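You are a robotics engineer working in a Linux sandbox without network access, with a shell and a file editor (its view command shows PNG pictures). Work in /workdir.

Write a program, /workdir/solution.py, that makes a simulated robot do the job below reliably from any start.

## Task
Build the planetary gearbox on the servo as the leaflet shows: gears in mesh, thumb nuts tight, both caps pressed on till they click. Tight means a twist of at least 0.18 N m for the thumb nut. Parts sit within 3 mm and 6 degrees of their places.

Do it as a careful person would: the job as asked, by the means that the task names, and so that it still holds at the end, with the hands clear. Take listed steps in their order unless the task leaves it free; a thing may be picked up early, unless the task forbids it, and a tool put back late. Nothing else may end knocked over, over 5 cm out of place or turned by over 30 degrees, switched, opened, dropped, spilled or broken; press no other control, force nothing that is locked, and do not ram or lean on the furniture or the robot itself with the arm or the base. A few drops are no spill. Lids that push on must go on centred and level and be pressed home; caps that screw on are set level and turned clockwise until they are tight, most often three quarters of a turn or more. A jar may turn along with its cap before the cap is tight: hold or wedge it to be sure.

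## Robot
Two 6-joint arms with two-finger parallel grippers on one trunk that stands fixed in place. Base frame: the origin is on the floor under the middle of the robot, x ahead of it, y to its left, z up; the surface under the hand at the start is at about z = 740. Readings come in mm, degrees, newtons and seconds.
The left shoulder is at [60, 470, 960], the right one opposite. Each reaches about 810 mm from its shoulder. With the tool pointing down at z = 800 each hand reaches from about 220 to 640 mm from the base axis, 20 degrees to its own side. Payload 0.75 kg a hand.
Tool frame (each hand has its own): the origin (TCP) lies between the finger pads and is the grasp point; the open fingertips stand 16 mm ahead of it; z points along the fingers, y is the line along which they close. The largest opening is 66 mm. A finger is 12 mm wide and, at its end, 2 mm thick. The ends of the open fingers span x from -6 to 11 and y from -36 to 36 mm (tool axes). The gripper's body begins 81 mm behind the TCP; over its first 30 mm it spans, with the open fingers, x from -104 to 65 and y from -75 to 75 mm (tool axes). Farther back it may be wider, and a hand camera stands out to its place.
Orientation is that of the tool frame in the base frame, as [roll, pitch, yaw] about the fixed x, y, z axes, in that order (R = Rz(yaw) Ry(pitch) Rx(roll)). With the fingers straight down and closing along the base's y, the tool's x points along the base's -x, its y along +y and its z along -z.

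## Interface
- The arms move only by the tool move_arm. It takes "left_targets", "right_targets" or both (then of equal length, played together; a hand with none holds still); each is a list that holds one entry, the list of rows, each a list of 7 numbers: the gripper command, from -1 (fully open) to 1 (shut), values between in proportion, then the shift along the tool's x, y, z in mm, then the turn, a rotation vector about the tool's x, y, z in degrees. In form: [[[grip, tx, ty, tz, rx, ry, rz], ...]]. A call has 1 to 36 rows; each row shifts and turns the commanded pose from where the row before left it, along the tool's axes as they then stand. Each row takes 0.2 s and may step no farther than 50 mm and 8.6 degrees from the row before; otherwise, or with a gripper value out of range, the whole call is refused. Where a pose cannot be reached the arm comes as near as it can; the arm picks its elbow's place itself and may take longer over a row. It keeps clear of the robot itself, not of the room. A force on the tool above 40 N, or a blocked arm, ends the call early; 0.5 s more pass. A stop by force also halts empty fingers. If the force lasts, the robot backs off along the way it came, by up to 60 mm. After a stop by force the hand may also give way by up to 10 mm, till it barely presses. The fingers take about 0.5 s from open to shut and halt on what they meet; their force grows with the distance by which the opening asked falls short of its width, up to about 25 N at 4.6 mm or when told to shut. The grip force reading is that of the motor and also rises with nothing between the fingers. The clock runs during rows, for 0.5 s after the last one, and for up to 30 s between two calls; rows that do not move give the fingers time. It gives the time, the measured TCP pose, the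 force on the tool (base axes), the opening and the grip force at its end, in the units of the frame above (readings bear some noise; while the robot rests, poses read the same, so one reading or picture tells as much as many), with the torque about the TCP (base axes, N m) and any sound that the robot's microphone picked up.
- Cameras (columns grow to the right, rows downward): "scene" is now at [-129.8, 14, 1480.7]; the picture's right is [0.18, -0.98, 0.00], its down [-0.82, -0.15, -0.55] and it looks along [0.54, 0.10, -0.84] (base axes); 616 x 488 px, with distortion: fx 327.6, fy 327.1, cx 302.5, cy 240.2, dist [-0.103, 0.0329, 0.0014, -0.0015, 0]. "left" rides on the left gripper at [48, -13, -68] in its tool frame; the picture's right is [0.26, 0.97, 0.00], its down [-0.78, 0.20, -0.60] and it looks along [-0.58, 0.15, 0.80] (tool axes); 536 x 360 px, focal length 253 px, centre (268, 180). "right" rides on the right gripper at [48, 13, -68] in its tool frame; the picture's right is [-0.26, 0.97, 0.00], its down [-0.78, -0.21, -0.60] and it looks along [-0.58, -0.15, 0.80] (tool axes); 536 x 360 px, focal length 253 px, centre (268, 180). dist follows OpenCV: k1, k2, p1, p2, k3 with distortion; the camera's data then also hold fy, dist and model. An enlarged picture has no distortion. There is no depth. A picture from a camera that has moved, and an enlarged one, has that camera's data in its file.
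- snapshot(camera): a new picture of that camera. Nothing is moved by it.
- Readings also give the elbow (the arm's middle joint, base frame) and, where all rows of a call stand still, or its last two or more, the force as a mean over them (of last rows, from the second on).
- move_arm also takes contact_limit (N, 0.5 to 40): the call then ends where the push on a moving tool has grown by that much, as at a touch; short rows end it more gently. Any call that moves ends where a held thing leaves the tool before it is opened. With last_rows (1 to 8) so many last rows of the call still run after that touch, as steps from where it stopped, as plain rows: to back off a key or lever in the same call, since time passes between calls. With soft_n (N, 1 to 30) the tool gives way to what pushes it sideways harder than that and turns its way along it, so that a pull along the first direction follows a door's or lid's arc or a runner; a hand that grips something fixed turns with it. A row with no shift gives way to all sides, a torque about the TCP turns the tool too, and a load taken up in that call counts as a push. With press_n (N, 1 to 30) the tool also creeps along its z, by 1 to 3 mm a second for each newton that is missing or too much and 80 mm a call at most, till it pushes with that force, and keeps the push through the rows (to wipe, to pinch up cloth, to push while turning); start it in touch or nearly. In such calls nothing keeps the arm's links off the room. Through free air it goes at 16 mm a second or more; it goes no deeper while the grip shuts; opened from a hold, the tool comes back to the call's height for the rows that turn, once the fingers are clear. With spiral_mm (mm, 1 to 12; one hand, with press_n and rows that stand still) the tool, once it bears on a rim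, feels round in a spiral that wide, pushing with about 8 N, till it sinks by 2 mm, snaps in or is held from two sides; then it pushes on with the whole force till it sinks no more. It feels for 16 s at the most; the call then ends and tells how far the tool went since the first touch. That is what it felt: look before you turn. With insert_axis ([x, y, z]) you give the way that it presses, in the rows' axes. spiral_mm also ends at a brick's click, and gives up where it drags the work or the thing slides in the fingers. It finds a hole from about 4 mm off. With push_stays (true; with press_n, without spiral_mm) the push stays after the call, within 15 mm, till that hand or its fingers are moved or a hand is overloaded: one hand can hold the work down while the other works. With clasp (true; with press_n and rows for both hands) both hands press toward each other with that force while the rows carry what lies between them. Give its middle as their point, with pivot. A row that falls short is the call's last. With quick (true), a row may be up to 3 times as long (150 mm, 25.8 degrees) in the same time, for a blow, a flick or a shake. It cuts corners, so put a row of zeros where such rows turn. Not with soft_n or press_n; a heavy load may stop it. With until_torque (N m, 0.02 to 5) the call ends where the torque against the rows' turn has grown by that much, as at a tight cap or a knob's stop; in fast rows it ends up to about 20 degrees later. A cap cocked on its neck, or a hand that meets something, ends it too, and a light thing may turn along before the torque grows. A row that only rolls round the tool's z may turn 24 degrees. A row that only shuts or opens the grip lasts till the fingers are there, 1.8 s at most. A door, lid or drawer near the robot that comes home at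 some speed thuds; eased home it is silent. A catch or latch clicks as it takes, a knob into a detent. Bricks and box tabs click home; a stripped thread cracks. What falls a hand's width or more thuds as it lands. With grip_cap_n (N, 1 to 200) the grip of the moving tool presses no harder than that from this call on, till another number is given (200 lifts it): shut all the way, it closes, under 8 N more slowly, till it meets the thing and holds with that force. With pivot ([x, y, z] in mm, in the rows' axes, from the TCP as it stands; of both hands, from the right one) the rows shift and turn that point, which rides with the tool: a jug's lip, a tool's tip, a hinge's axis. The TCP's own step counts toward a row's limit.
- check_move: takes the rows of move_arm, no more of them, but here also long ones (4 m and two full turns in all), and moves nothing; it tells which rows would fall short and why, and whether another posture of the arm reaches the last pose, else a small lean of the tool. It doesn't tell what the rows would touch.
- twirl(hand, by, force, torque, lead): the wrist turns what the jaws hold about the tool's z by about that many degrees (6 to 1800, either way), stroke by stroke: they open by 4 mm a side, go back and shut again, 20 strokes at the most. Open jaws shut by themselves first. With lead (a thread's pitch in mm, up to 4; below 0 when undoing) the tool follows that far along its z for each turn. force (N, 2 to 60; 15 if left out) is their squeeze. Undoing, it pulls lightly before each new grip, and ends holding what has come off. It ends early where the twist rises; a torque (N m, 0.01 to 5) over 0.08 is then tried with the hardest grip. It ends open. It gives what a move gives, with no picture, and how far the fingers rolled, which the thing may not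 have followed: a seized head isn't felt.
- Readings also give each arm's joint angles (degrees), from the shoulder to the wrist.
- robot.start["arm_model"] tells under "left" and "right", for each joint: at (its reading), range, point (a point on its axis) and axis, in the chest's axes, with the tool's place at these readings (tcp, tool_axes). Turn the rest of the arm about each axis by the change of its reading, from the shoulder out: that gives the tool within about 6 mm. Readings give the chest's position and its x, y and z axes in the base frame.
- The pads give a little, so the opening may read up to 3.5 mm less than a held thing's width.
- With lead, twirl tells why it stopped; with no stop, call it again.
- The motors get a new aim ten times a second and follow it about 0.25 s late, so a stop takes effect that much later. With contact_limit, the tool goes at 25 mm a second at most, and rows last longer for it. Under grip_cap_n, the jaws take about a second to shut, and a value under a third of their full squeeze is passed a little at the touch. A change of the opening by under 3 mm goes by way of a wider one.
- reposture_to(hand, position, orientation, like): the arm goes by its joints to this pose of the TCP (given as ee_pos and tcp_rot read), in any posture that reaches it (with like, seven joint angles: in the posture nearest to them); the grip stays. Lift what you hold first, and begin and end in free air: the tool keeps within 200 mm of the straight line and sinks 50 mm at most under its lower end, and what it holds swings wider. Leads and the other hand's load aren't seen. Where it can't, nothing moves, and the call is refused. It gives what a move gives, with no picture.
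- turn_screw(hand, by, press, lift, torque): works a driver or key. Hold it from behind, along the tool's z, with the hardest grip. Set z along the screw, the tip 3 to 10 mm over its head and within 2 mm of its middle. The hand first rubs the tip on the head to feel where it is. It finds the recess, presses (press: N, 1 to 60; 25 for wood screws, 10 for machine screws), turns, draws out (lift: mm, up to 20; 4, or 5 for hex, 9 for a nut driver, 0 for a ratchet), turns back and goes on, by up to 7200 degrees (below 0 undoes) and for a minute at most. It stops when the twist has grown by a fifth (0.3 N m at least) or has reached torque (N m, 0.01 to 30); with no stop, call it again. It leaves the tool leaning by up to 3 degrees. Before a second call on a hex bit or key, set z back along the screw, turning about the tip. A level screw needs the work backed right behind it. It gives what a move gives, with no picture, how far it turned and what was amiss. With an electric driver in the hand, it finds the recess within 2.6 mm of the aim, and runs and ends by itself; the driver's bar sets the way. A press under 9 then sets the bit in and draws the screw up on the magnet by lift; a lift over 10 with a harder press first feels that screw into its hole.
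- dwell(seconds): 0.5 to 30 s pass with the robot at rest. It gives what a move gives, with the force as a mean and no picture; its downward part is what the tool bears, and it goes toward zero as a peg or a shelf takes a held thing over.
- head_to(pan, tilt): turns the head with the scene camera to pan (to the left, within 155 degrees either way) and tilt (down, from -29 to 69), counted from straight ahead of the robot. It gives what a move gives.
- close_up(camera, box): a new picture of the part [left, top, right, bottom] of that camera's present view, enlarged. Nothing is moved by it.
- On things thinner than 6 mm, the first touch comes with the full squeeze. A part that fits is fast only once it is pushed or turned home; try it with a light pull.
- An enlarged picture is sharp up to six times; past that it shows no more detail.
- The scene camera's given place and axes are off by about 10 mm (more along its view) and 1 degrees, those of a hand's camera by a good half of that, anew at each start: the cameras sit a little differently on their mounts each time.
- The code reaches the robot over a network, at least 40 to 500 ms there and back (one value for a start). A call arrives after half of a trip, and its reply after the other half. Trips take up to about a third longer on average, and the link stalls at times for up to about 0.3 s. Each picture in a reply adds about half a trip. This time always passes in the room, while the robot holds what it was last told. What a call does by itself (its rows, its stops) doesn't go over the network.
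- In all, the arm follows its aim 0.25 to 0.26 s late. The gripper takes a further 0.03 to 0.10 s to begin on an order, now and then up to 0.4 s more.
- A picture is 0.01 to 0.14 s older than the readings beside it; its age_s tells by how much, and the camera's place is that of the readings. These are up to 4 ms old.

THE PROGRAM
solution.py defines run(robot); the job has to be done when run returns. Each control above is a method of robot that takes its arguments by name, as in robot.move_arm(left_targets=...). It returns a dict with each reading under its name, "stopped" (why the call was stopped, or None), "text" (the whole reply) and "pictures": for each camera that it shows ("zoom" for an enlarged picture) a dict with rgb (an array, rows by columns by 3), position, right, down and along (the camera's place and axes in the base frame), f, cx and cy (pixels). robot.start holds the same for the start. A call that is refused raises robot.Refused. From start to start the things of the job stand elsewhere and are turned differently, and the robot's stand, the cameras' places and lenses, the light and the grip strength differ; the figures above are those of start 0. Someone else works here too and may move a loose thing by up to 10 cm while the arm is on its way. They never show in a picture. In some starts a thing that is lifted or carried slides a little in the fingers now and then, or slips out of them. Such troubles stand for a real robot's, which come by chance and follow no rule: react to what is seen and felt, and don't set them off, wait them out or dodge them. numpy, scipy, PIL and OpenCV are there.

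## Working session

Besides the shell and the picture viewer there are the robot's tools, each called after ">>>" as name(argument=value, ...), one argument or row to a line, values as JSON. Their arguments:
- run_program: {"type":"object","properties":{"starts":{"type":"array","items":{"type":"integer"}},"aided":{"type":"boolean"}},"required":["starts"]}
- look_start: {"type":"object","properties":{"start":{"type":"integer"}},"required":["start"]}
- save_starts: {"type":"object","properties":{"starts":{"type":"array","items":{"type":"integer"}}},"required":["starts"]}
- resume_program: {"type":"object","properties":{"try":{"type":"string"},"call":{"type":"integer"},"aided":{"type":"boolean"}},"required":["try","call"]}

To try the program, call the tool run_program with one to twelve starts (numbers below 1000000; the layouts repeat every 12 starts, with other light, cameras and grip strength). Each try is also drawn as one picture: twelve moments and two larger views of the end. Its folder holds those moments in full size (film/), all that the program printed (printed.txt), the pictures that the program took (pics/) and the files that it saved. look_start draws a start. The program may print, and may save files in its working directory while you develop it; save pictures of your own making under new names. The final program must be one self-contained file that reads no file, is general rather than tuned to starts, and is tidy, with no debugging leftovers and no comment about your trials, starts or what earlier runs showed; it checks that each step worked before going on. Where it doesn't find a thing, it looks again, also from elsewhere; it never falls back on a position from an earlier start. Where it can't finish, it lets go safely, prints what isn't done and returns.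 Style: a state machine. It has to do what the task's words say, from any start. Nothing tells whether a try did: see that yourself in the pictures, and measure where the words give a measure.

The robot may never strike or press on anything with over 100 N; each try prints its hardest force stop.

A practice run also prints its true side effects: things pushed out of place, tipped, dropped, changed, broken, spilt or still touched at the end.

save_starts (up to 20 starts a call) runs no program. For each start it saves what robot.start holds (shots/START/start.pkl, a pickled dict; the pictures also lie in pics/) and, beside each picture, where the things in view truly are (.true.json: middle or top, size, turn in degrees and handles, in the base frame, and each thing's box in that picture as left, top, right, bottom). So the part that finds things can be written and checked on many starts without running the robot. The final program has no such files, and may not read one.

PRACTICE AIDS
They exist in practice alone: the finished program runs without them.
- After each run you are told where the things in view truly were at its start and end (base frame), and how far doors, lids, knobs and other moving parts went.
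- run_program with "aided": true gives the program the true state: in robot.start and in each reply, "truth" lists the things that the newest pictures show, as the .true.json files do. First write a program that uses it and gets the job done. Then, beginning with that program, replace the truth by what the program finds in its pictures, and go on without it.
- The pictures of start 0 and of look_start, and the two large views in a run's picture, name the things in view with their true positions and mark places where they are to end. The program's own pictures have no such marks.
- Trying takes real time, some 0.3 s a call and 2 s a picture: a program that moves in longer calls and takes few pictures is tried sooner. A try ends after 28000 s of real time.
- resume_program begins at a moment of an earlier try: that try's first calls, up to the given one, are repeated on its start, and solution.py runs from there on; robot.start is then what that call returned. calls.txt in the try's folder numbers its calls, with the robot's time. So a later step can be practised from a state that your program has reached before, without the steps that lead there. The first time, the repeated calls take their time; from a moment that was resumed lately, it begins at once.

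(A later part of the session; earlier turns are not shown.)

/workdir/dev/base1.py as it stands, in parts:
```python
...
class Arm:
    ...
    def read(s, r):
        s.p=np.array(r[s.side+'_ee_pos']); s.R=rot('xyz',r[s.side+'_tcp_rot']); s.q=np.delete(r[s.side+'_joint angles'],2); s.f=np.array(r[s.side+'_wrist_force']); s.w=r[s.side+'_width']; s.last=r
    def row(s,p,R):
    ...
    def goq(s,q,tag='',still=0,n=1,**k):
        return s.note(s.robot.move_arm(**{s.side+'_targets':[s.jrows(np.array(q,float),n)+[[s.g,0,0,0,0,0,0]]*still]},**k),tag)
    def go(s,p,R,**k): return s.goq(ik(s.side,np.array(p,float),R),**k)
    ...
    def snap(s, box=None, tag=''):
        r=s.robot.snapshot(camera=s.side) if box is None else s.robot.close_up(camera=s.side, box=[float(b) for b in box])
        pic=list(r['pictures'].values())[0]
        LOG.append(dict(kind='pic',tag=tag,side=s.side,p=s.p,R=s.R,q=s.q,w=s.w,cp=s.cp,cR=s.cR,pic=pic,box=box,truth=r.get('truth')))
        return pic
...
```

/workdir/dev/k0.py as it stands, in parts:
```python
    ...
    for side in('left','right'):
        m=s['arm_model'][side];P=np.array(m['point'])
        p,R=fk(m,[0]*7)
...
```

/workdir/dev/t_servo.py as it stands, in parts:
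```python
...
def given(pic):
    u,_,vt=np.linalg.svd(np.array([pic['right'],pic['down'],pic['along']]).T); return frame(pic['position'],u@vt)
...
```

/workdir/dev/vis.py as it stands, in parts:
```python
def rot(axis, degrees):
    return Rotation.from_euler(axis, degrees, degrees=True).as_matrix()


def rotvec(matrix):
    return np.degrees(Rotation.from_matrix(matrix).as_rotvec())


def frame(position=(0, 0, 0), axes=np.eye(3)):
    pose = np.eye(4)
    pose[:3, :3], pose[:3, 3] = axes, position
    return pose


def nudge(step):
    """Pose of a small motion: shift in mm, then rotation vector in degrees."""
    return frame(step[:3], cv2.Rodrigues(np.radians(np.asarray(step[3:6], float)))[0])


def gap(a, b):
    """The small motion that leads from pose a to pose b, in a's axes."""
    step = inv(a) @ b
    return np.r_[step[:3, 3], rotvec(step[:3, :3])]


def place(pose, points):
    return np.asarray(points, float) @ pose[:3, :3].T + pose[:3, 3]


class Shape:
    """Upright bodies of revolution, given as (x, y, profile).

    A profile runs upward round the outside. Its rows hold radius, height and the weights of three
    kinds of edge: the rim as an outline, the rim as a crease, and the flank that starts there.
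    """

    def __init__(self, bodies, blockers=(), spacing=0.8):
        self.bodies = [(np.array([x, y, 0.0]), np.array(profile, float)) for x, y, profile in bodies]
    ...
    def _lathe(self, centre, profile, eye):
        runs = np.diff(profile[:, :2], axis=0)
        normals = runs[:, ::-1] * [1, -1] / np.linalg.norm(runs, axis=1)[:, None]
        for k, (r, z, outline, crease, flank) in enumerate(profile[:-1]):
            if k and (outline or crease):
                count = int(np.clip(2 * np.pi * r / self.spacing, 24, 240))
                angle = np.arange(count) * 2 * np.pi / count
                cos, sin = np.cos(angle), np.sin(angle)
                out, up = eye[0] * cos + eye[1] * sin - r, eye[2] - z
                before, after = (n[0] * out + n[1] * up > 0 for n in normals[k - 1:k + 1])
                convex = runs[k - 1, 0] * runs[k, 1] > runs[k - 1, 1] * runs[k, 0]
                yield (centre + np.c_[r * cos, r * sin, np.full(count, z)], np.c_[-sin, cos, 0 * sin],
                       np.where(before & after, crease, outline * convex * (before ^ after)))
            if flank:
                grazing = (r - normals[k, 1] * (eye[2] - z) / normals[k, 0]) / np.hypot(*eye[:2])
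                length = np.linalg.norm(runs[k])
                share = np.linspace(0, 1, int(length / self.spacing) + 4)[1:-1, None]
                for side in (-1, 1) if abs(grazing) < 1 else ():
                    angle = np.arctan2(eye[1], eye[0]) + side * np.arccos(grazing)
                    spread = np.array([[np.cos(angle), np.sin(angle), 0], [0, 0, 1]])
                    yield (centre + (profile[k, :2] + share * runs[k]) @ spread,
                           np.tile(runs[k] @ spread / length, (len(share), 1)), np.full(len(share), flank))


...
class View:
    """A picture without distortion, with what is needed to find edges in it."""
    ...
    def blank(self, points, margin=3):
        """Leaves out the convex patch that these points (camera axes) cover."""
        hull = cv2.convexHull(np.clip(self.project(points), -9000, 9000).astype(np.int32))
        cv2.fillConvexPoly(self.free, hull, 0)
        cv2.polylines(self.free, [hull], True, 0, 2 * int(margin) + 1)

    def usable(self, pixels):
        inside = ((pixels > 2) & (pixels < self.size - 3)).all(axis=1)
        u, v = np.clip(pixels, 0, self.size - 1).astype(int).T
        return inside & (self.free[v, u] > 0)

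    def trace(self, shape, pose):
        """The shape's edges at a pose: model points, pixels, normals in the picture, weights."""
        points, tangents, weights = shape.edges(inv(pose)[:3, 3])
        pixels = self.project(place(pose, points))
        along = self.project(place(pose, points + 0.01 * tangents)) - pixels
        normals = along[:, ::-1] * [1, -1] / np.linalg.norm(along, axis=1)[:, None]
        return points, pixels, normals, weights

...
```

View /tmp/m.png

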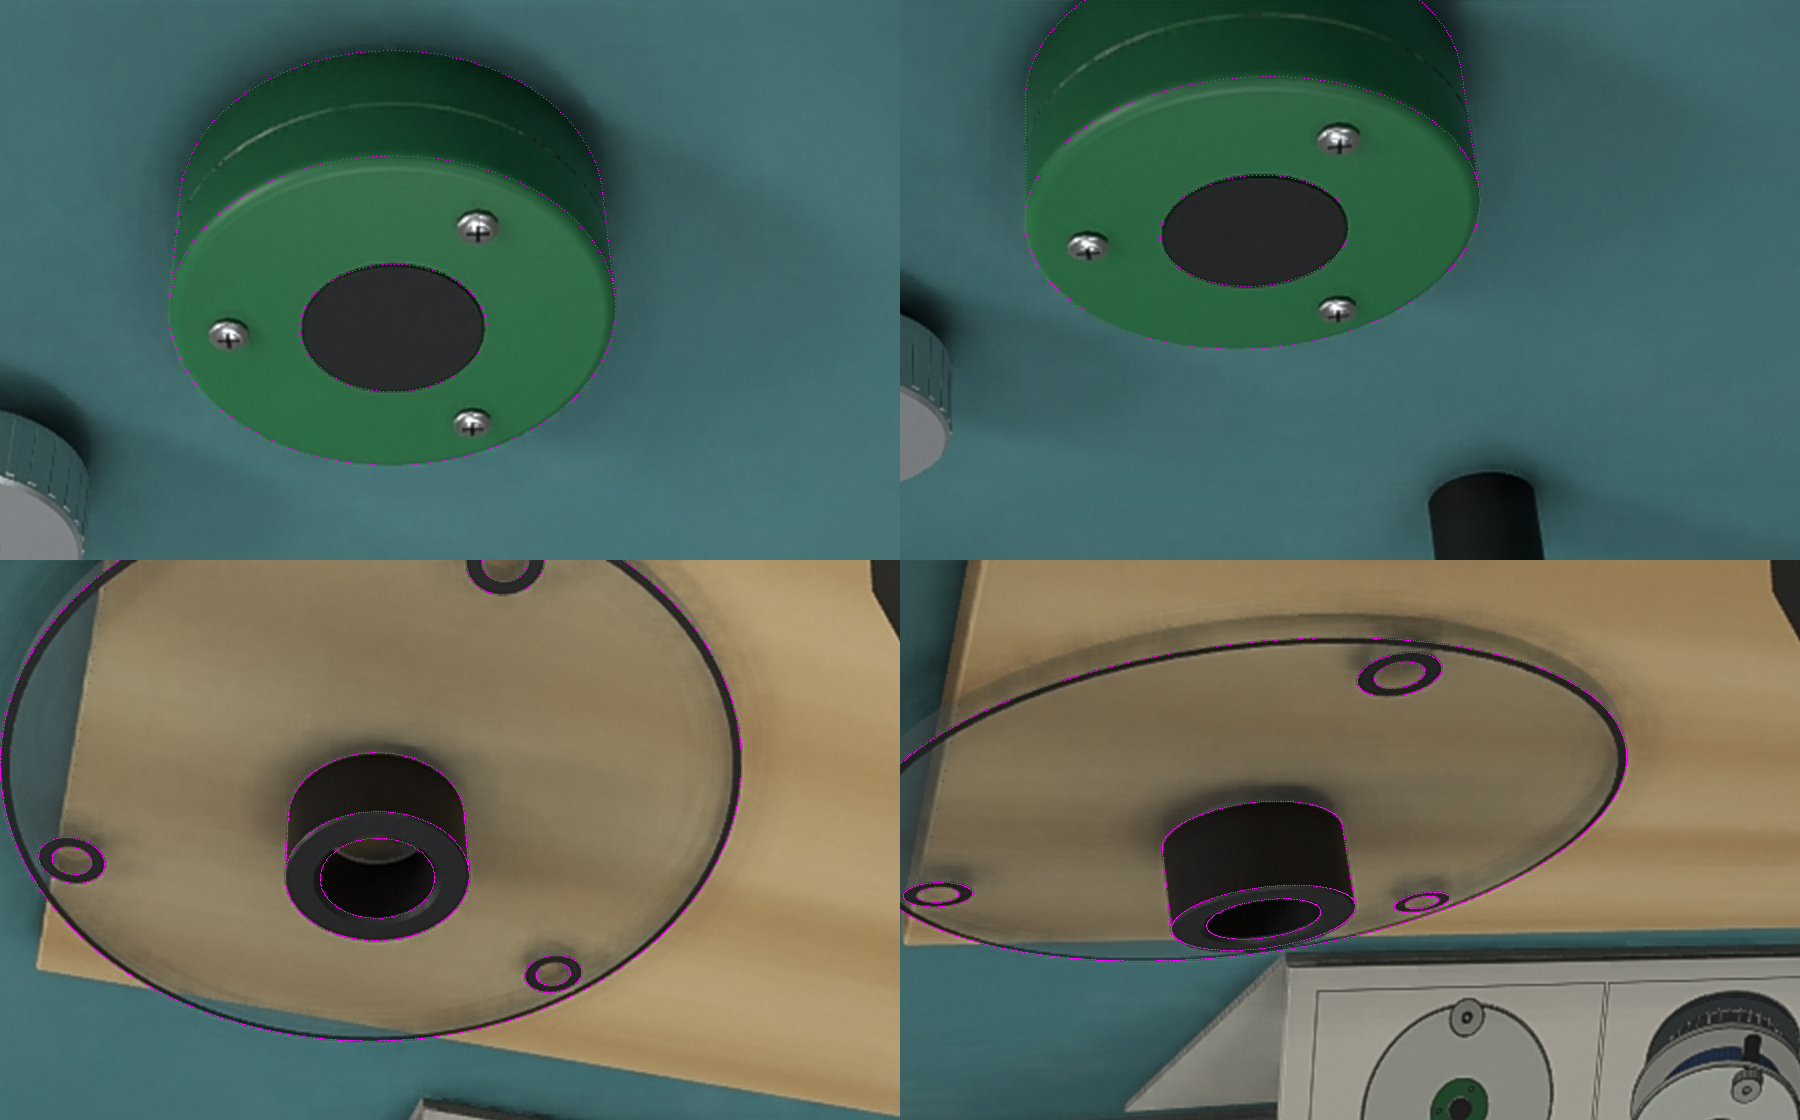

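```bash
cd /workdir
mkdir -p dev/src dev/exp; cd dev
cat > build.py <<'EOF'
import sys,glob,re
mode=sys.argv[1] if len(sys.argv)>1 else 'debug'
out=[]
for f in sorted(glob.glob('/workdir/dev/src/*.py')):
    out.append(open(f).read().strip('\n'))
s='\n\n\n'.join(out)+'\n'
if mode=='final':
    s=''.join(l for l in s.splitlines(True) if not l.rstrip().endswith('#D'))
else:
    s+='\n\n'+open('/workdir/dev/debug.py').read()
    if mode=='exp': s+='\n\n'+open(f'/workdir/dev/exp/{sys.argv[2]}.py').read()
    s+='\nrun=wrap_run(run)\n' if mode!='lib' else ''
compile(s,'solution.py','exec')
open('/workdir/dev/lib.py' if mode=='lib' else '/workdir/solution.py','w').write(s)
print(mode,len(s.splitlines()),'lines')
EOF
cat > debug.py <<'EOF'
import time as _time, pickle as _pickle, traceback as _tb, os as _os
np.set_printoptions(precision=2, suppress=True, linewidth=220)
_D = dict(t=0.0, n=0, log=None, pics=[], truth=None, k=0)
def log(*a):
    s = '%4d %6.1f ' % (_D['n'], _D['t']) + ' '.join(('%.2f' % x) if isinstance(x, (float, np.floating)) else str(x) for x in a)
    if _D['log'] is None: print(s)
    else: _D['log'].write(s + '\n'); _D['log'].flush()
def overlay(view, items, sc=1):
    im = cv2.resize(np.ascontiguousarray(view.rgb[:, :, ::-1]), None, fx=sc, fy=sc, interpolation=cv2.INTER_CUBIC)
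    for k, (shape, pose) in enumerate(items):
        px = view.trace(shape, pose)[1]
        for u in ((px[view.usable(px)] + .5) * sc - .5).round().astype(int):
            im[u[1], u[0]] = [(255, 0, 255), (0, 255, 0), (255, 255, 0)][k % 3]
    return im
def shot(tag, view, items=(), **extra):
    if _D['log'] is None: return
    _os.makedirs('dbg', exist_ok=True); _D['k'] += 1
    name = 'dbg/%04d_%s' % (_D['n'], tag.replace(' ', '_'))
    im = overlay(view, items); cv2.putText(im, name[4:], (4, 14), 0, .5, (0, 255, 255), 1); cv2.imwrite(name + '.jpg', im, [1, 92])
    _pickle.dump(dict(png=cv2.imencode('.png', view.rgb)[1], f=view.f, centre=view.centre, free=np.packbits(view.free), eye=getattr(view, 'eye', None), poses=[p for s, p in items], **extra), open(name + '.pkl', 'wb'))
class _Spy:
    def __init__(s, r): s._r = r; s.start = r.start; s.Refused = r.Refused; _D['truth'] = r.start.get('truth'); s._f = open('replies.txt', 'w')
    def __getattr__(s, name):
        def call(**k):
            _D['n'] += 1
            try: r = getattr(s._r, name)(**k)
            except s._r.Refused as e:
                log('REFUSED', name, e); _D['n'] -= 1; raise
            _D['t'] = r.get('time_s', _D['t'])
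            if r.get('truth'): _D['truth'] = r['truth']
            odd = [l for l in r['text'].splitlines() if not l.startswith(('time_s', 'left_', 'right_', 'chest', 'head pan', 'left joints', 'right joints', 'taken')) and 'it has an f' not in l]
            if odd: log('  >>', name, ' | '.join(odd))
            s._f.write('%d %s %s\n%s\n' % (_D['n'], name, {a: (np.round(b, 2).tolist() if 'targets' in a else b) for a, b in k.items()}, r['text'])); s._f.flush()
            return r
        return call
def wrap_run(inner):
    def outer(robot):
        _D['log'] = open('log.txt', 'w'); t0 = _time.time(); c0 = _time.process_time()
        try: inner(_Spy(robot))
        except Exception:
            log(_tb.format_exc()); print(_tb.format_exc()[-700:])
        log('real %.0f s, cpu %.0f s' % (_time.time() - t0, _time.process_time() - c0))
    return outer
EOF
cat > src/00_head.py <<'EOF'
"""Builds the planetary gearbox on the servo, in the leaflet's order.

Units are mm, degrees and newtons; poses are 4 x 4 matrices in the base frame unless named otherwise.
"""
import itertools

import cv2
import numpy as np
from numpy.linalg import inv, norm
from scipy.optimize import least_squares
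from scipy.spatial.transform import Rotation

cv2.setNumThreads(1)

EDGE_SLOPE = 0.04     # step of log brightness per pixel that counts as half an edge
EDGE_NOISE = 3.0      # pixels of doubt per edge point, allowing for errors that neighbours share


class Trouble(Exception):
    """A step did not go as planned."""
EOF
python3 - <<'EOF'
s=open('vis.py').read().replace('np.linalg.norm','norm')
i=s.index('class Shape:')
open('src/10_geom.py','w').write('# ---------------------------------------------------------------- geometry\n\n'+s[:i])
open('src/20_vision.py','w').write('# ---------------------------------------------------------------- fitting models to pictures\n\n'+s[i:])
EOF
cat >> src/10_geom.py <<'EOF'
def polar(radius, degrees):
    return radius * np.array([np.cos(np.radians(degrees)), np.sin(np.radians(degrees))])


def bearing(vector):
    return np.degrees(np.arctan2(vector[1], vector[0]))


def wrap(degrees, period=360.0):
    return (degrees + period / 2) % period - period / 2


def raised(pose, height):
    return frame((0, 0, height)) @ pose


def lean(pose):
    """Angle between a pose's z axis and the vertical."""
    return np.degrees(np.arccos(np.clip(pose[2, 2], -1, 1)))
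EOF
cat > src/30_parts.py <<'EOF'
# ---------------------------------------------------------------- the kit

PLATE_TOP, CARRIER_TOP, PIN_TOP, SHAFT_TOP, STUD_TOP = 44.0, 48.0, 72.0, 90.0, 86.0
SERVO_RADIUS, PIN_CIRCLE, STUD_CIRCLE = 74.0, 30.0, 64.0


def bore(radius, height):
    return [(radius + 0.85, height, 0.6, 0.6, 0), (radius, height - 0.85, 1, 0.6, 0), (radius, 0, 0, 0, 0)]


def post(radius, foot, top):
    return [(radius + 5, foot, 0, 0, 0), (radius, foot, 0, 0.5, 1), (radius, top - 1.3, 1, 0, 0),
            (radius - 1.3, top, 1, 0, 0), (0, top, 0, 0, 0)]


def gear(height, hole):
    return [(0, 13, 0, 0, 0), (11.8, 12.9, 0.4, 0, 0), (11.8, 13, 0, 0.3, 0), (9.92, 13, 0, 0.6, 1),
            (9.92, height, 1, 1, 0)] + bore(hole, height)


def cap(radius, height, edge, dot):
    return [(0, 0, 0, 0, 0), (radius - edge, 0, 1, 0, 0), (radius, edge, 1, 0, 1), (radius, height - edge, 1, 0.6, 0),
            (radius - edge, height, 1, 0, 0), (dot, height, 0, 1, 0), (0, height, 0, 0, 0)]


class Kind:
    """One kind of part. `waist` is the width that is gripped, with the fingertips `hold` above its foot."""

    def __init__(self, name, radius, height, waist, hold, profile, extras=(), blockers=()):
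        self.name, self.radius, self.height, self.waist, self.hold = name, radius, height, waist, hold
        self.bodies = [(0, 0, profile)] + list(extras)
        self.blockers = list(blockers)
        self.shape = Shape(self.bodies, self.blockers, spacing=0.5 if radius < 30 else 1.2)


RING = Kind("ring gear", 54.5, 17.5, 12, 6, [
    (48, 0, 0, 0, 0), (54.5, 0, 1, 0, 1), (54.5, 17.3, 1, 1, 0), (47.9, 17.3, 0.3, 0.3, 0), (47.8, 16, 0, 0, 0)])
BUSH = Kind("flanged bush", 9, 22, 12, 10, [
    (0, 0, 0, 0, 0), (8.95, 0, 0.6, 0, 0), (8.95, 1.5, 1, 0.6, 0), (5.93, 1.5, 0, 0.6, 1), (5.93, 22, 1, 0.6, 0),
    (4.2, 22, 1, 0.3, 0), (4.2, 0, 0, 0, 0)])
PLANET = Kind("planet gear", 17, 22, 20, 14.5, gear(22, 6.15), blockers=[(0, 0, 15.5, 0, 12)])
SUN = Kind("sun gear", 17, 31, 20, 20, gear(31, 4.2), blockers=[(0, 0, 15.5, 0, 12)])
MAGNET = Kind("magnet cap", 9, 13.8, 18, 3.5, cap(8.93, 13.8, 0.5, 4))
SLEEVE = Kind("spacer sleeve", 7.5, 30, 15, 19, [
    (0, 0, 0, 0, 0), (7.5, 0, 1, 0, 1), (7.5, 30, 1, 1, 0), (4.15, 30, 0.6, 0.6, 0), (3.3, 29.1, 0, 0, 0)])
COVER = Kind("cover", 74, 21.4, 36, 8, [
    (0, 4.4, 0, 0, 0), (73.8, 4.4, 0, 0, 0), (73.8, 4.5, 1, 1, 0), (72.1, 4.5, 0, 0.7, 0), (17.9, 4.5, 0, 1, 1),
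    (17.9, 21.3, 1, 1, 0), (11.1, 21.3, 1, 0.5, 0), (11.1, 0, 0, 0, 0)],
    extras=[(*polar(STUD_CIRCLE, angle), [(9, 4.5, 0, 0, 0), (6.7, 4.5, 0, 1, 0), (4, 4.5, 0, 1, 0), (0, 4.5, 0, 0, 0)])
            for angle in (60, 180, 300)])
NUT = Kind("thumb nut", 13, 14, 26, 4.5, [
    (0, 0, 0, 0, 0), (8, 0, 0.5, 0, 0.5), (8, 5, 0, 0, 0), (12.9, 5, 1, 0, 1), (12.9, 14, 1, 1, 0)] + bore(3.3, 14))
ENCODER = Kind("encoder cap", 22, 17, 44, 5, cap(21.9, 17, 1, 9.1))


def servo_shape(carrier=0.0, mounted=()):
    """The servo with its pins turned by `carrier`, and with the parts (kind, position) that sit on it."""
    kinds = [kind for kind, _ in mounted]
    bodies = [(0, 0, [(0, 38.1, 0, 0, 0), (74, 38.1, 1, 0, 0), (73.65, PLATE_TOP, 1, 1, 0), (0, PLATE_TOP, 0, 0, 0)]),
              (0, 0, post(3.95, 49.3, SHAFT_TOP))]
    if RING not in kinds:
        bodies.append((0, 0, [(60, PLATE_TOP, 0, 0, 0), (47.1, PLATE_TOP, 0, 0.5, 0), (47.1, 46, 1, 1, 0),
                              (45.1, CARRIER_TOP, 1, 0, 0), (0, CARRIER_TOP, 0, 0, 0)]))
    bodies += [(*polar(PIN_CIRCLE, carrier + angle), post(3.95, CARRIER_TOP, PIN_TOP)) for angle in (0, 120, 240)]
    bodies += [(*polar(STUD_CIRCLE, angle), post(2.95, PLATE_TOP, STUD_TOP)) for angle in (60, 180, 300)]
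    blockers = []
    for kind, (x, y, z) in mounted:
        bodies += [(x + dx, y + dy, np.array(profile) + [0, z, 0, 0, 0]) for dx, dy, profile in kind.bodies]
        blockers += [(x, y, radius, low + z, high + z) for _, _, radius, low, high in kind.blockers]
    shape = Shape(bodies, blockers, spacing=1.0)
    if RING in kinds:
        shape.solids = [solid for solid in shape.solids if solid[2] != RING.radius]
        shape.solids += [(*polar(49, angle), 5.5, PLATE_TOP, 61) for angle in range(0, 360, 8)]
    return shape


class Fingers:
    """The outline of both fingers in the tool's frame, at a given opening."""

    def __init__(self, width):
        self.half = max(width, 0) / 2

    def corners(self, side, back):
        """The four corners of a finger's cross-section, so far back from its tip."""
        inner = self.half + 0.1 * back
        outer = self.half + 2 + 0.43 * back
        far, near = -1.85 - 0.355 * back, 7.93 + 0.195 * back
        return np.array([[x, side * y, 16 - back] for x in (far, near) for y in (inner, outer)])

    def edges(self, eye):
        share = np.linspace(0.06, 0.94, 30)[:, None]
        lines = []
        for side in (-1, 1):
            tip = self.corners(side, 0)
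            lines += [(tip[0], tip[2]), (tip[0], self.corners(side, 45)[0]), (tip[3], self.corners(side, 22)[3])]
        points = np.concatenate([a + share * (b - a) for a, b in lines])
        tangents = np.repeat([(b - a) / norm(b - a) for a, b in lines], len(share), axis=0)
        return points, tangents, np.ones(len(points))

    def patches(self):
        """Convex pieces that cover the fingers as the hand's camera sees them."""
        for side in (-1, 1):
            yield np.vstack([self.corners(side, 0), self.corners(side, 62)])
            yield np.array([[x, side * y, z] for x, z in ((16, -16), (-10, -16), (24, -34), (24, -46), (-20, -46))
                            for y in (self.half + 7, self.half + 45)])
EOF
cat > src/40_arm.py <<'EOF'
# ---------------------------------------------------------------- the arms

TOOL_LENGTH, FOREARM, UPPER_ARM = 199.72, 300.0, np.array([59.5, 0.0, 300.0])
FINGERS_DOWN = np.diag([-1.0, 1.0, -1.0])
OPEN_WIDTH = 66.0
JOINT_LOW = np.array([-170, -95, 20, -120, 14, -168.0])
JOINT_HIGH = np.array([170, 69, 165, 120, 122, 168.0])
FRICTION = np.array([0.16, 0.9, 0.33, 0.22, 0.28, 0.3])    # degrees by which a moving joint trails its command


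class Arm:
    """One arm: its kinematics with calibrated errors, its camera, and moves that allow for friction."""

    def __init__(self, robot, side):
        self.robot, self.side = robot, side
        self.sign = -1 if side == "left" else 1
        self.shoulder = np.add(robot.start["chest position"], robot.start["arm_model"][side]["point"][1])
        self.offsets = np.zeros(6)
        self.droop = np.array([0, -1.2, -0.2, 0, 0, 0])
        self.heading = np.zeros(6)
        self.grip = -1.0
        self.sounds = ""
        self._read(robot.start)
        self.command, self.in_step = self.forward(self.joints), False
        picture = robot.start["pictures"][side]
        self.focal, self.centre = picture["f"], np.array([picture["cx"], picture["cy"]])
        self.size = np.array(picture["rgb"].shape[1::-1])
        self.stated_mount = inv(self.forward(self.joints)) @ camera_pose(picture)
        self.mount = self.stated_mount

    # kinematics

    def forward(self, joints):
        a, b, c, d, e, f = np.radians(joints)
        axes = about_z(self.sign * a) @ about_y(b)
        elbow = self.shoulder + axes @ UPPER_ARM
        axes = axes @ about_y(c)
        wrist = elbow + FOREARM * axes[:, 2]
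        axes = axes @ about_z(self.sign * d) @ about_y(e) @ about_z(self.sign * f)
        return frame(wrist + TOOL_LENGTH * axes[:, 2], axes)

    def inverse(self, pose):
        """Joint angles for a pose; the arm is stretched out where the pose is too far away."""
        wrist = pose[:3, 3] - TOOL_LENGTH * pose[:3, 2] - self.shoulder
        upper, crook = norm(UPPER_ARM), np.arctan2(UPPER_ARM[0], UPPER_ARM[2])
        bend = np.arccos(np.clip((wrist @ wrist - upper ** 2 - FOREARM ** 2) / (2 * upper * FOREARM), -1, 1))
        swing = np.arctan2(wrist[1], wrist[0])
        lift = (np.arctan2(np.hypot(*wrist[:2]), wrist[2]) - crook
                - np.arctan2(FOREARM * np.sin(bend), upper + FOREARM * np.cos(bend)))
        hand = (about_z(swing) @ about_y(lift + bend + crook)).T @ pose[:3, :3]
        return np.degrees([self.sign * swing, lift, bend + crook, self.sign * np.arctan2(hand[1, 2], hand[0, 2]),
                           np.arccos(np.clip(hand[2, 2], -1, 1)), self.sign * np.arctan2(hand[2, 1], -hand[2, 0])])

    def solve(self, pose):
        """The joint readings at which the tool truly has this pose."""
        return self.inverse(pose) - self.offsets

    def reaches(self, pose, spare=0.0):
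        joints = self.solve(pose)
        return bool((joints >= JOINT_LOW + spare).all() and (joints <= JOINT_HIGH).all())

    def distance(self, point):
        return np.hypot(*(point[:2] - self.shoulder[:2]))

    def stance(self, point, tilt=0.0, roll=0.0):
        """A tool pose with the fingers down, tilted outward and rolled; at roll 0 the camera is on the near side."""
        swing = bearing(np.asarray(point) - self.shoulder)
        return frame(point, rot("z", swing) @ rot("y", -tilt) @ rot("z", roll) @ FINGERS_DOWN)

    def _attitude(self, pose):
        axes = rot("z", -bearing(pose[:3, 3] - self.shoulder)) @ pose[:3, :3] @ FINGERS_DOWN
        return Rotation.from_matrix(axes).as_euler("XYZ", degrees=True)

    def _with_attitude(self, point, attitude):
        return frame(point, rot("z", bearing(point - self.shoulder)) @ rot("XYZ", attitude) @ FINGERS_DOWN)

    @property
    def tool(self):
        return self.forward(self.joints + self.offsets)

    # readings

    def _polish(self, joints, pose):
        """Joint angles that agree with a pose reading, which has finer steps than they have."""
        here = self.forward(joints)
        rows = np.array([gap(here, self.forward(joints + 0.01 * unit)) * 100 for unit in np.eye(6)]).T
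        return joints + np.linalg.solve(rows.T @ rows + 0.3 * np.eye(6), rows.T @ gap(here, pose))

    def _read(self, reply):
        side = self.side
        pose = frame(reply[side + "_ee_pos"], rot("xyz", reply[side + "_tcp_rot"]))
        self.joints = self._polish(np.delete(reply[side + "_joint angles"], 2), pose)
        self.width = reply[side + "_width"]
        self.force = np.array(reply[side + "_wrist_force"])
        self.reply = reply

    def call(self, control, **options):
        """Runs one of the robot's own controls, after which the commanded pose is no longer known."""
        self._read(getattr(self.robot, control)(**options))
        self.in_step = False
        self.command = self.forward(self.joints + self.droop + self.heading * FRICTION)
        return self.reply

    def rest(self, seconds=0.5):
        self._read(self.robot.dwell(seconds=seconds))

    # moves

    def _send(self, commands, **options):
        """Plays commanded poses as rows. Tells whether all of them ran."""
        rows = []
        for command in commands:
            step = gap(self.command, command)
            count = int(max(norm(step[:3]) / 48, norm(step[3:]) / 8.4)) + 1
            for k in range(count, 0, -1):
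                step = gap(self.command, command) / k
                rows.append([float(self.grip), *map(float, step)])
                self.command = self.command @ nudge(step)
        for first in range(0, len(rows), 36):
            self._read(self.robot.move_arm(**{self.side + "_targets": [rows[first:first + 36]]}, **options))
            if self.reply["stopped"]:
                self.command, self.in_step = self.forward(self.joints), False
                self.heading = np.zeros(6)
                return False
        return True

    def follow(self, path, still=0, **options):
        """Goes through joint readings, leading each joint by the amount that friction holds it back."""
        start = last = self.joints
        aim = self.inverse(self.command)
        commands = []
        for joints in path:
            moving = np.abs(joints - last) > 0.04
            self.heading = np.where(moving, np.sign(joints - last), self.heading)
            last = np.where(moving, joints, last)
            aim = np.where(moving, joints + self.droop + self.heading * FRICTION, aim)
            aim[2] = max(aim[2], 15)
            commands.append(self.forward(aim))
        done = self._send(commands + commands[-1:] * still, **options)
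        return done

    def learn(self, before):
        """Takes the lag of the joints that have just moved freely as their droop."""
        moved = (self.joints - before) * self.heading > 0.25
        lag = self.inverse(self.command) - self.joints - self.heading * FRICTION
        self.droop = np.where(moved, self.droop + np.where(np.abs(lag - self.droop) > 0.5, 1, 0.4) * (lag - self.droop),
                              self.droop)

    def line(self, start, goal, step=40.0, turn=7.0):
        """Joint readings along a straight line between two tool poses."""
        first, last = self._attitude(start), self._attitude(goal)
        run = goal[:3, 3] - start[:3, 3]
        count = int(max(norm(run) / step, norm(last - first) / turn)) + 1
        return [self.solve(self._with_attitude(start[:3, 3] + share * run, first + share * (last - first)))
                for share in np.arange(1, count + 1) / count]

    def move(self, *goals, step=40.0, ease=4.0):
        """Goes through free air by straight lines, slowly over the last `ease` mm."""
        path, here = [], self.tool
        for goal in goals:
            path += self.line(here, goal, step)
            here = goal
        before = path[-2] if len(path) > 1 else self.joints
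        length = max(norm(gap(self.forward(before), self.forward(path[-1])) * [1, 1, 1, 2, 2, 2]), 1e-6)
        if length > 2 * ease:
            path[-1:-1] = [path[-1] + (before - path[-1]) * ease * k / length for k in (1.0, 0.3)]
        if not self.follow(path, still=1):
            raise Trouble(f"the {self.side} arm was stopped on its way")
        self.learn(before)

    def settle(self, goal, across=0.6, along=1.5, tries=6):
        """Corrects small errors until the tool is within the given mm of the goal, sideways and in height."""
        for _ in range(tries):
            miss = self.tool[:3, 3] - goal[:3, 3]
            twist = norm(gap(self.tool, goal)[3:])
            log("   settle", miss, twist)  #D
            if np.hypot(*miss[:2]) < across and abs(miss[2]) < along and twist < 1.0:
                return True
            before = self.joints
            self.follow([self._cheapest(goal)], still=1)
            self.learn(before)
        return False

    def _cheapest(self, goal):
        """Joint readings that bring the TCP to the goal while the wrist, which sticks and slips, stays as it is."""
        joints = self.solve(goal)
        keep = np.abs(joints - self.joints) < [0, 0, 0, 0.45, 0.45, 0.5]
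        joints = np.where(keep, self.joints, joints)
        here = self.forward(joints + self.offsets)[:3, 3]
        rows = np.array([self.forward(joints + self.offsets + 0.01 * unit)[:3, 3] - here for unit in np.eye(6)[:3]]).T * 100
        joints[:3] += np.linalg.solve(rows.T @ rows + 0.05 * np.eye(3), rows.T @ (goal[:3, 3] - here))
        return joints

    def synchronise(self):
        """Makes the commanded pose known again, by naming it outright. For free air only."""
        if not self.in_step:
            command = self.forward(self.joints + [0, -1.2, -0.2, 0, 0, 0])
            self._read(self.robot.reposture_to(
                hand=self.side, position=command[:3, 3].tolist(),
                orientation=Rotation.from_matrix(command[:3, :3]).as_euler("xyz", degrees=True).tolist()))
            self.command, self.in_step = command, True
            self.droop = np.array([0, -1.2, -0.2, 0, 0, 0])

    def jaws(self, width, **options):
        """Opens the fingers to a width, or shuts them with width 0."""
        self.grip = 1 - 2 * width / OPEN_WIDTH
        self._send([self.command] * 2, **options)

    # the hand's camera

    def look(self, point=None, radius=0.0, masked=True):
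        """A picture from the hand's camera, enlarged round a ball where one is given."""
        if point is None:
            picture = self.robot.snapshot(camera=self.side)["pictures"][self.side]
        else:
            picture = enlarged(self.robot, self.side, place(inv(self.tool @ self.mount), point), radius,
                               self.focal, self.centre, self.size)
        self.joints = self._polish(self.joints, camera_pose(picture) @ inv(self.stated_mount))
        view = View(picture)
        view.eye = self.tool @ self.mount
        for patch in Fingers(self.width).patches() if masked else ():
            view.blank(place(inv(self.mount), patch), 1.5 * view.f / self.focal)
        return view


def camera_pose(picture):
    u, _, v = np.linalg.svd(np.array([picture["right"], picture["down"], picture["along"]]).T)
    return frame(picture["position"], u @ v)


def enlarged(robot, camera, point, radius, focal, centre, size):
    """A close-up that holds a ball, whose middle is given in the camera's axes."""
    half = np.clip(radius * focal / max(point[2], 1), size[1] / 12, size[1] / 2) * size / size[1]
    middle = np.clip(point[:2] / max(point[2], 1) * focal + centre, half, size - half)
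    return robot.close_up(camera=camera, box=[*map(float, middle - half), *map(float, middle + half)])["pictures"]["zoom"]
EOF
cat >> src/10_geom.py <<'EOF'


def about_y(radians):
    cos, sin = np.cos(radians), np.sin(radians)
    return np.array([[cos, 0, sin], [0, 1, 0], [-sin, 0, cos]])


def about_z(radians):
    cos, sin = np.cos(radians), np.sin(radians)
    return np.array([[cos, -sin, 0], [sin, cos, 0], [0, 0, 1]])
EOF
sed -i 's/return np.degrees(Rotation.from_matrix(matrix).as_rotvec())/return np.degrees(Rotation.from_matrix(matrix).as_rotvec())/' src/10_geom.py
cat > /tmp/t.py <<'EOF'
exec(open('/workdir/dev/base1.py').read())
L=[e for e in pickle.load(open('/workdir/runs/005_start5/log.pkl','rb')) if e['kind']=='pic']
M=np.array([np.r_[e['R'].T@(e['pic']['position']-e['p']),57.3*e['R'].T@e['pic']['along']] for e in L]); print(M.mean(0),M.std(0))
s=pickle.load(open('/workdir/shots/5/start.pkl','rb')); R=rot('xyz',s['left_tcp_rot']); print(R.T@(s['pictures']['left']['position']-s['left_ee_pos']),57.3*R.T@s['pictures']['left']['along'])
for e in L[:3]: print(e['box'],e['pic']['f'],e['pic']['cx'],e['pic']['cy'])
EOF
python3 /tmp/t.py
```

```text
[ 47.75 -12.82 -69.31 -33.04   8.77  45.98] [0.36 0.29 0.31 0.06 0.05 0.04]
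[ 48.14 -12.56 -68.88] [-33.02   8.75  46.  ]
[np.float64(74.36019002057935), 0, np.float64(512.8977668441831), np.float64(247.4827731116505)] 309.6 236.6 220.0
[np.float64(83.58524281185805), 0, np.float64(501.9129079253587), np.float64(271.1630544863384)] 324.6 236.3 230.6
[np.float64(91.46038907695916), np.float64(20.963212081185986), np.float64(469.81541785499473), np.float64(273.1998979332097)] 358.9 250.1 226.6
```

```bash
cd /workdir; ls; ls dev dev/src dev/exp 2>/dev/null; wc -l dev/src/*.py
```

```text
dev
pics
runs
shots
solution.py
start0
dev:
base0.py
base1.py
build.py
debug.py
exp
k0.py
mont.py
servo_ba.py
servo_ba2.py
src
t_fing.py
t_kin.py
t_parts.py
t_servo.py
v0.py
vis.py

dev/exp:

dev/src:
00_head.py
10_geom.py
20_vision.py
30_parts.py
40_arm.py
   20 dev/src/00_head.py
   60 dev/src/10_geom.py
  212 dev/src/20_vision.py
  105 dev/src/30_parts.py
  235 dev/src/40_arm.py
  632 total
```

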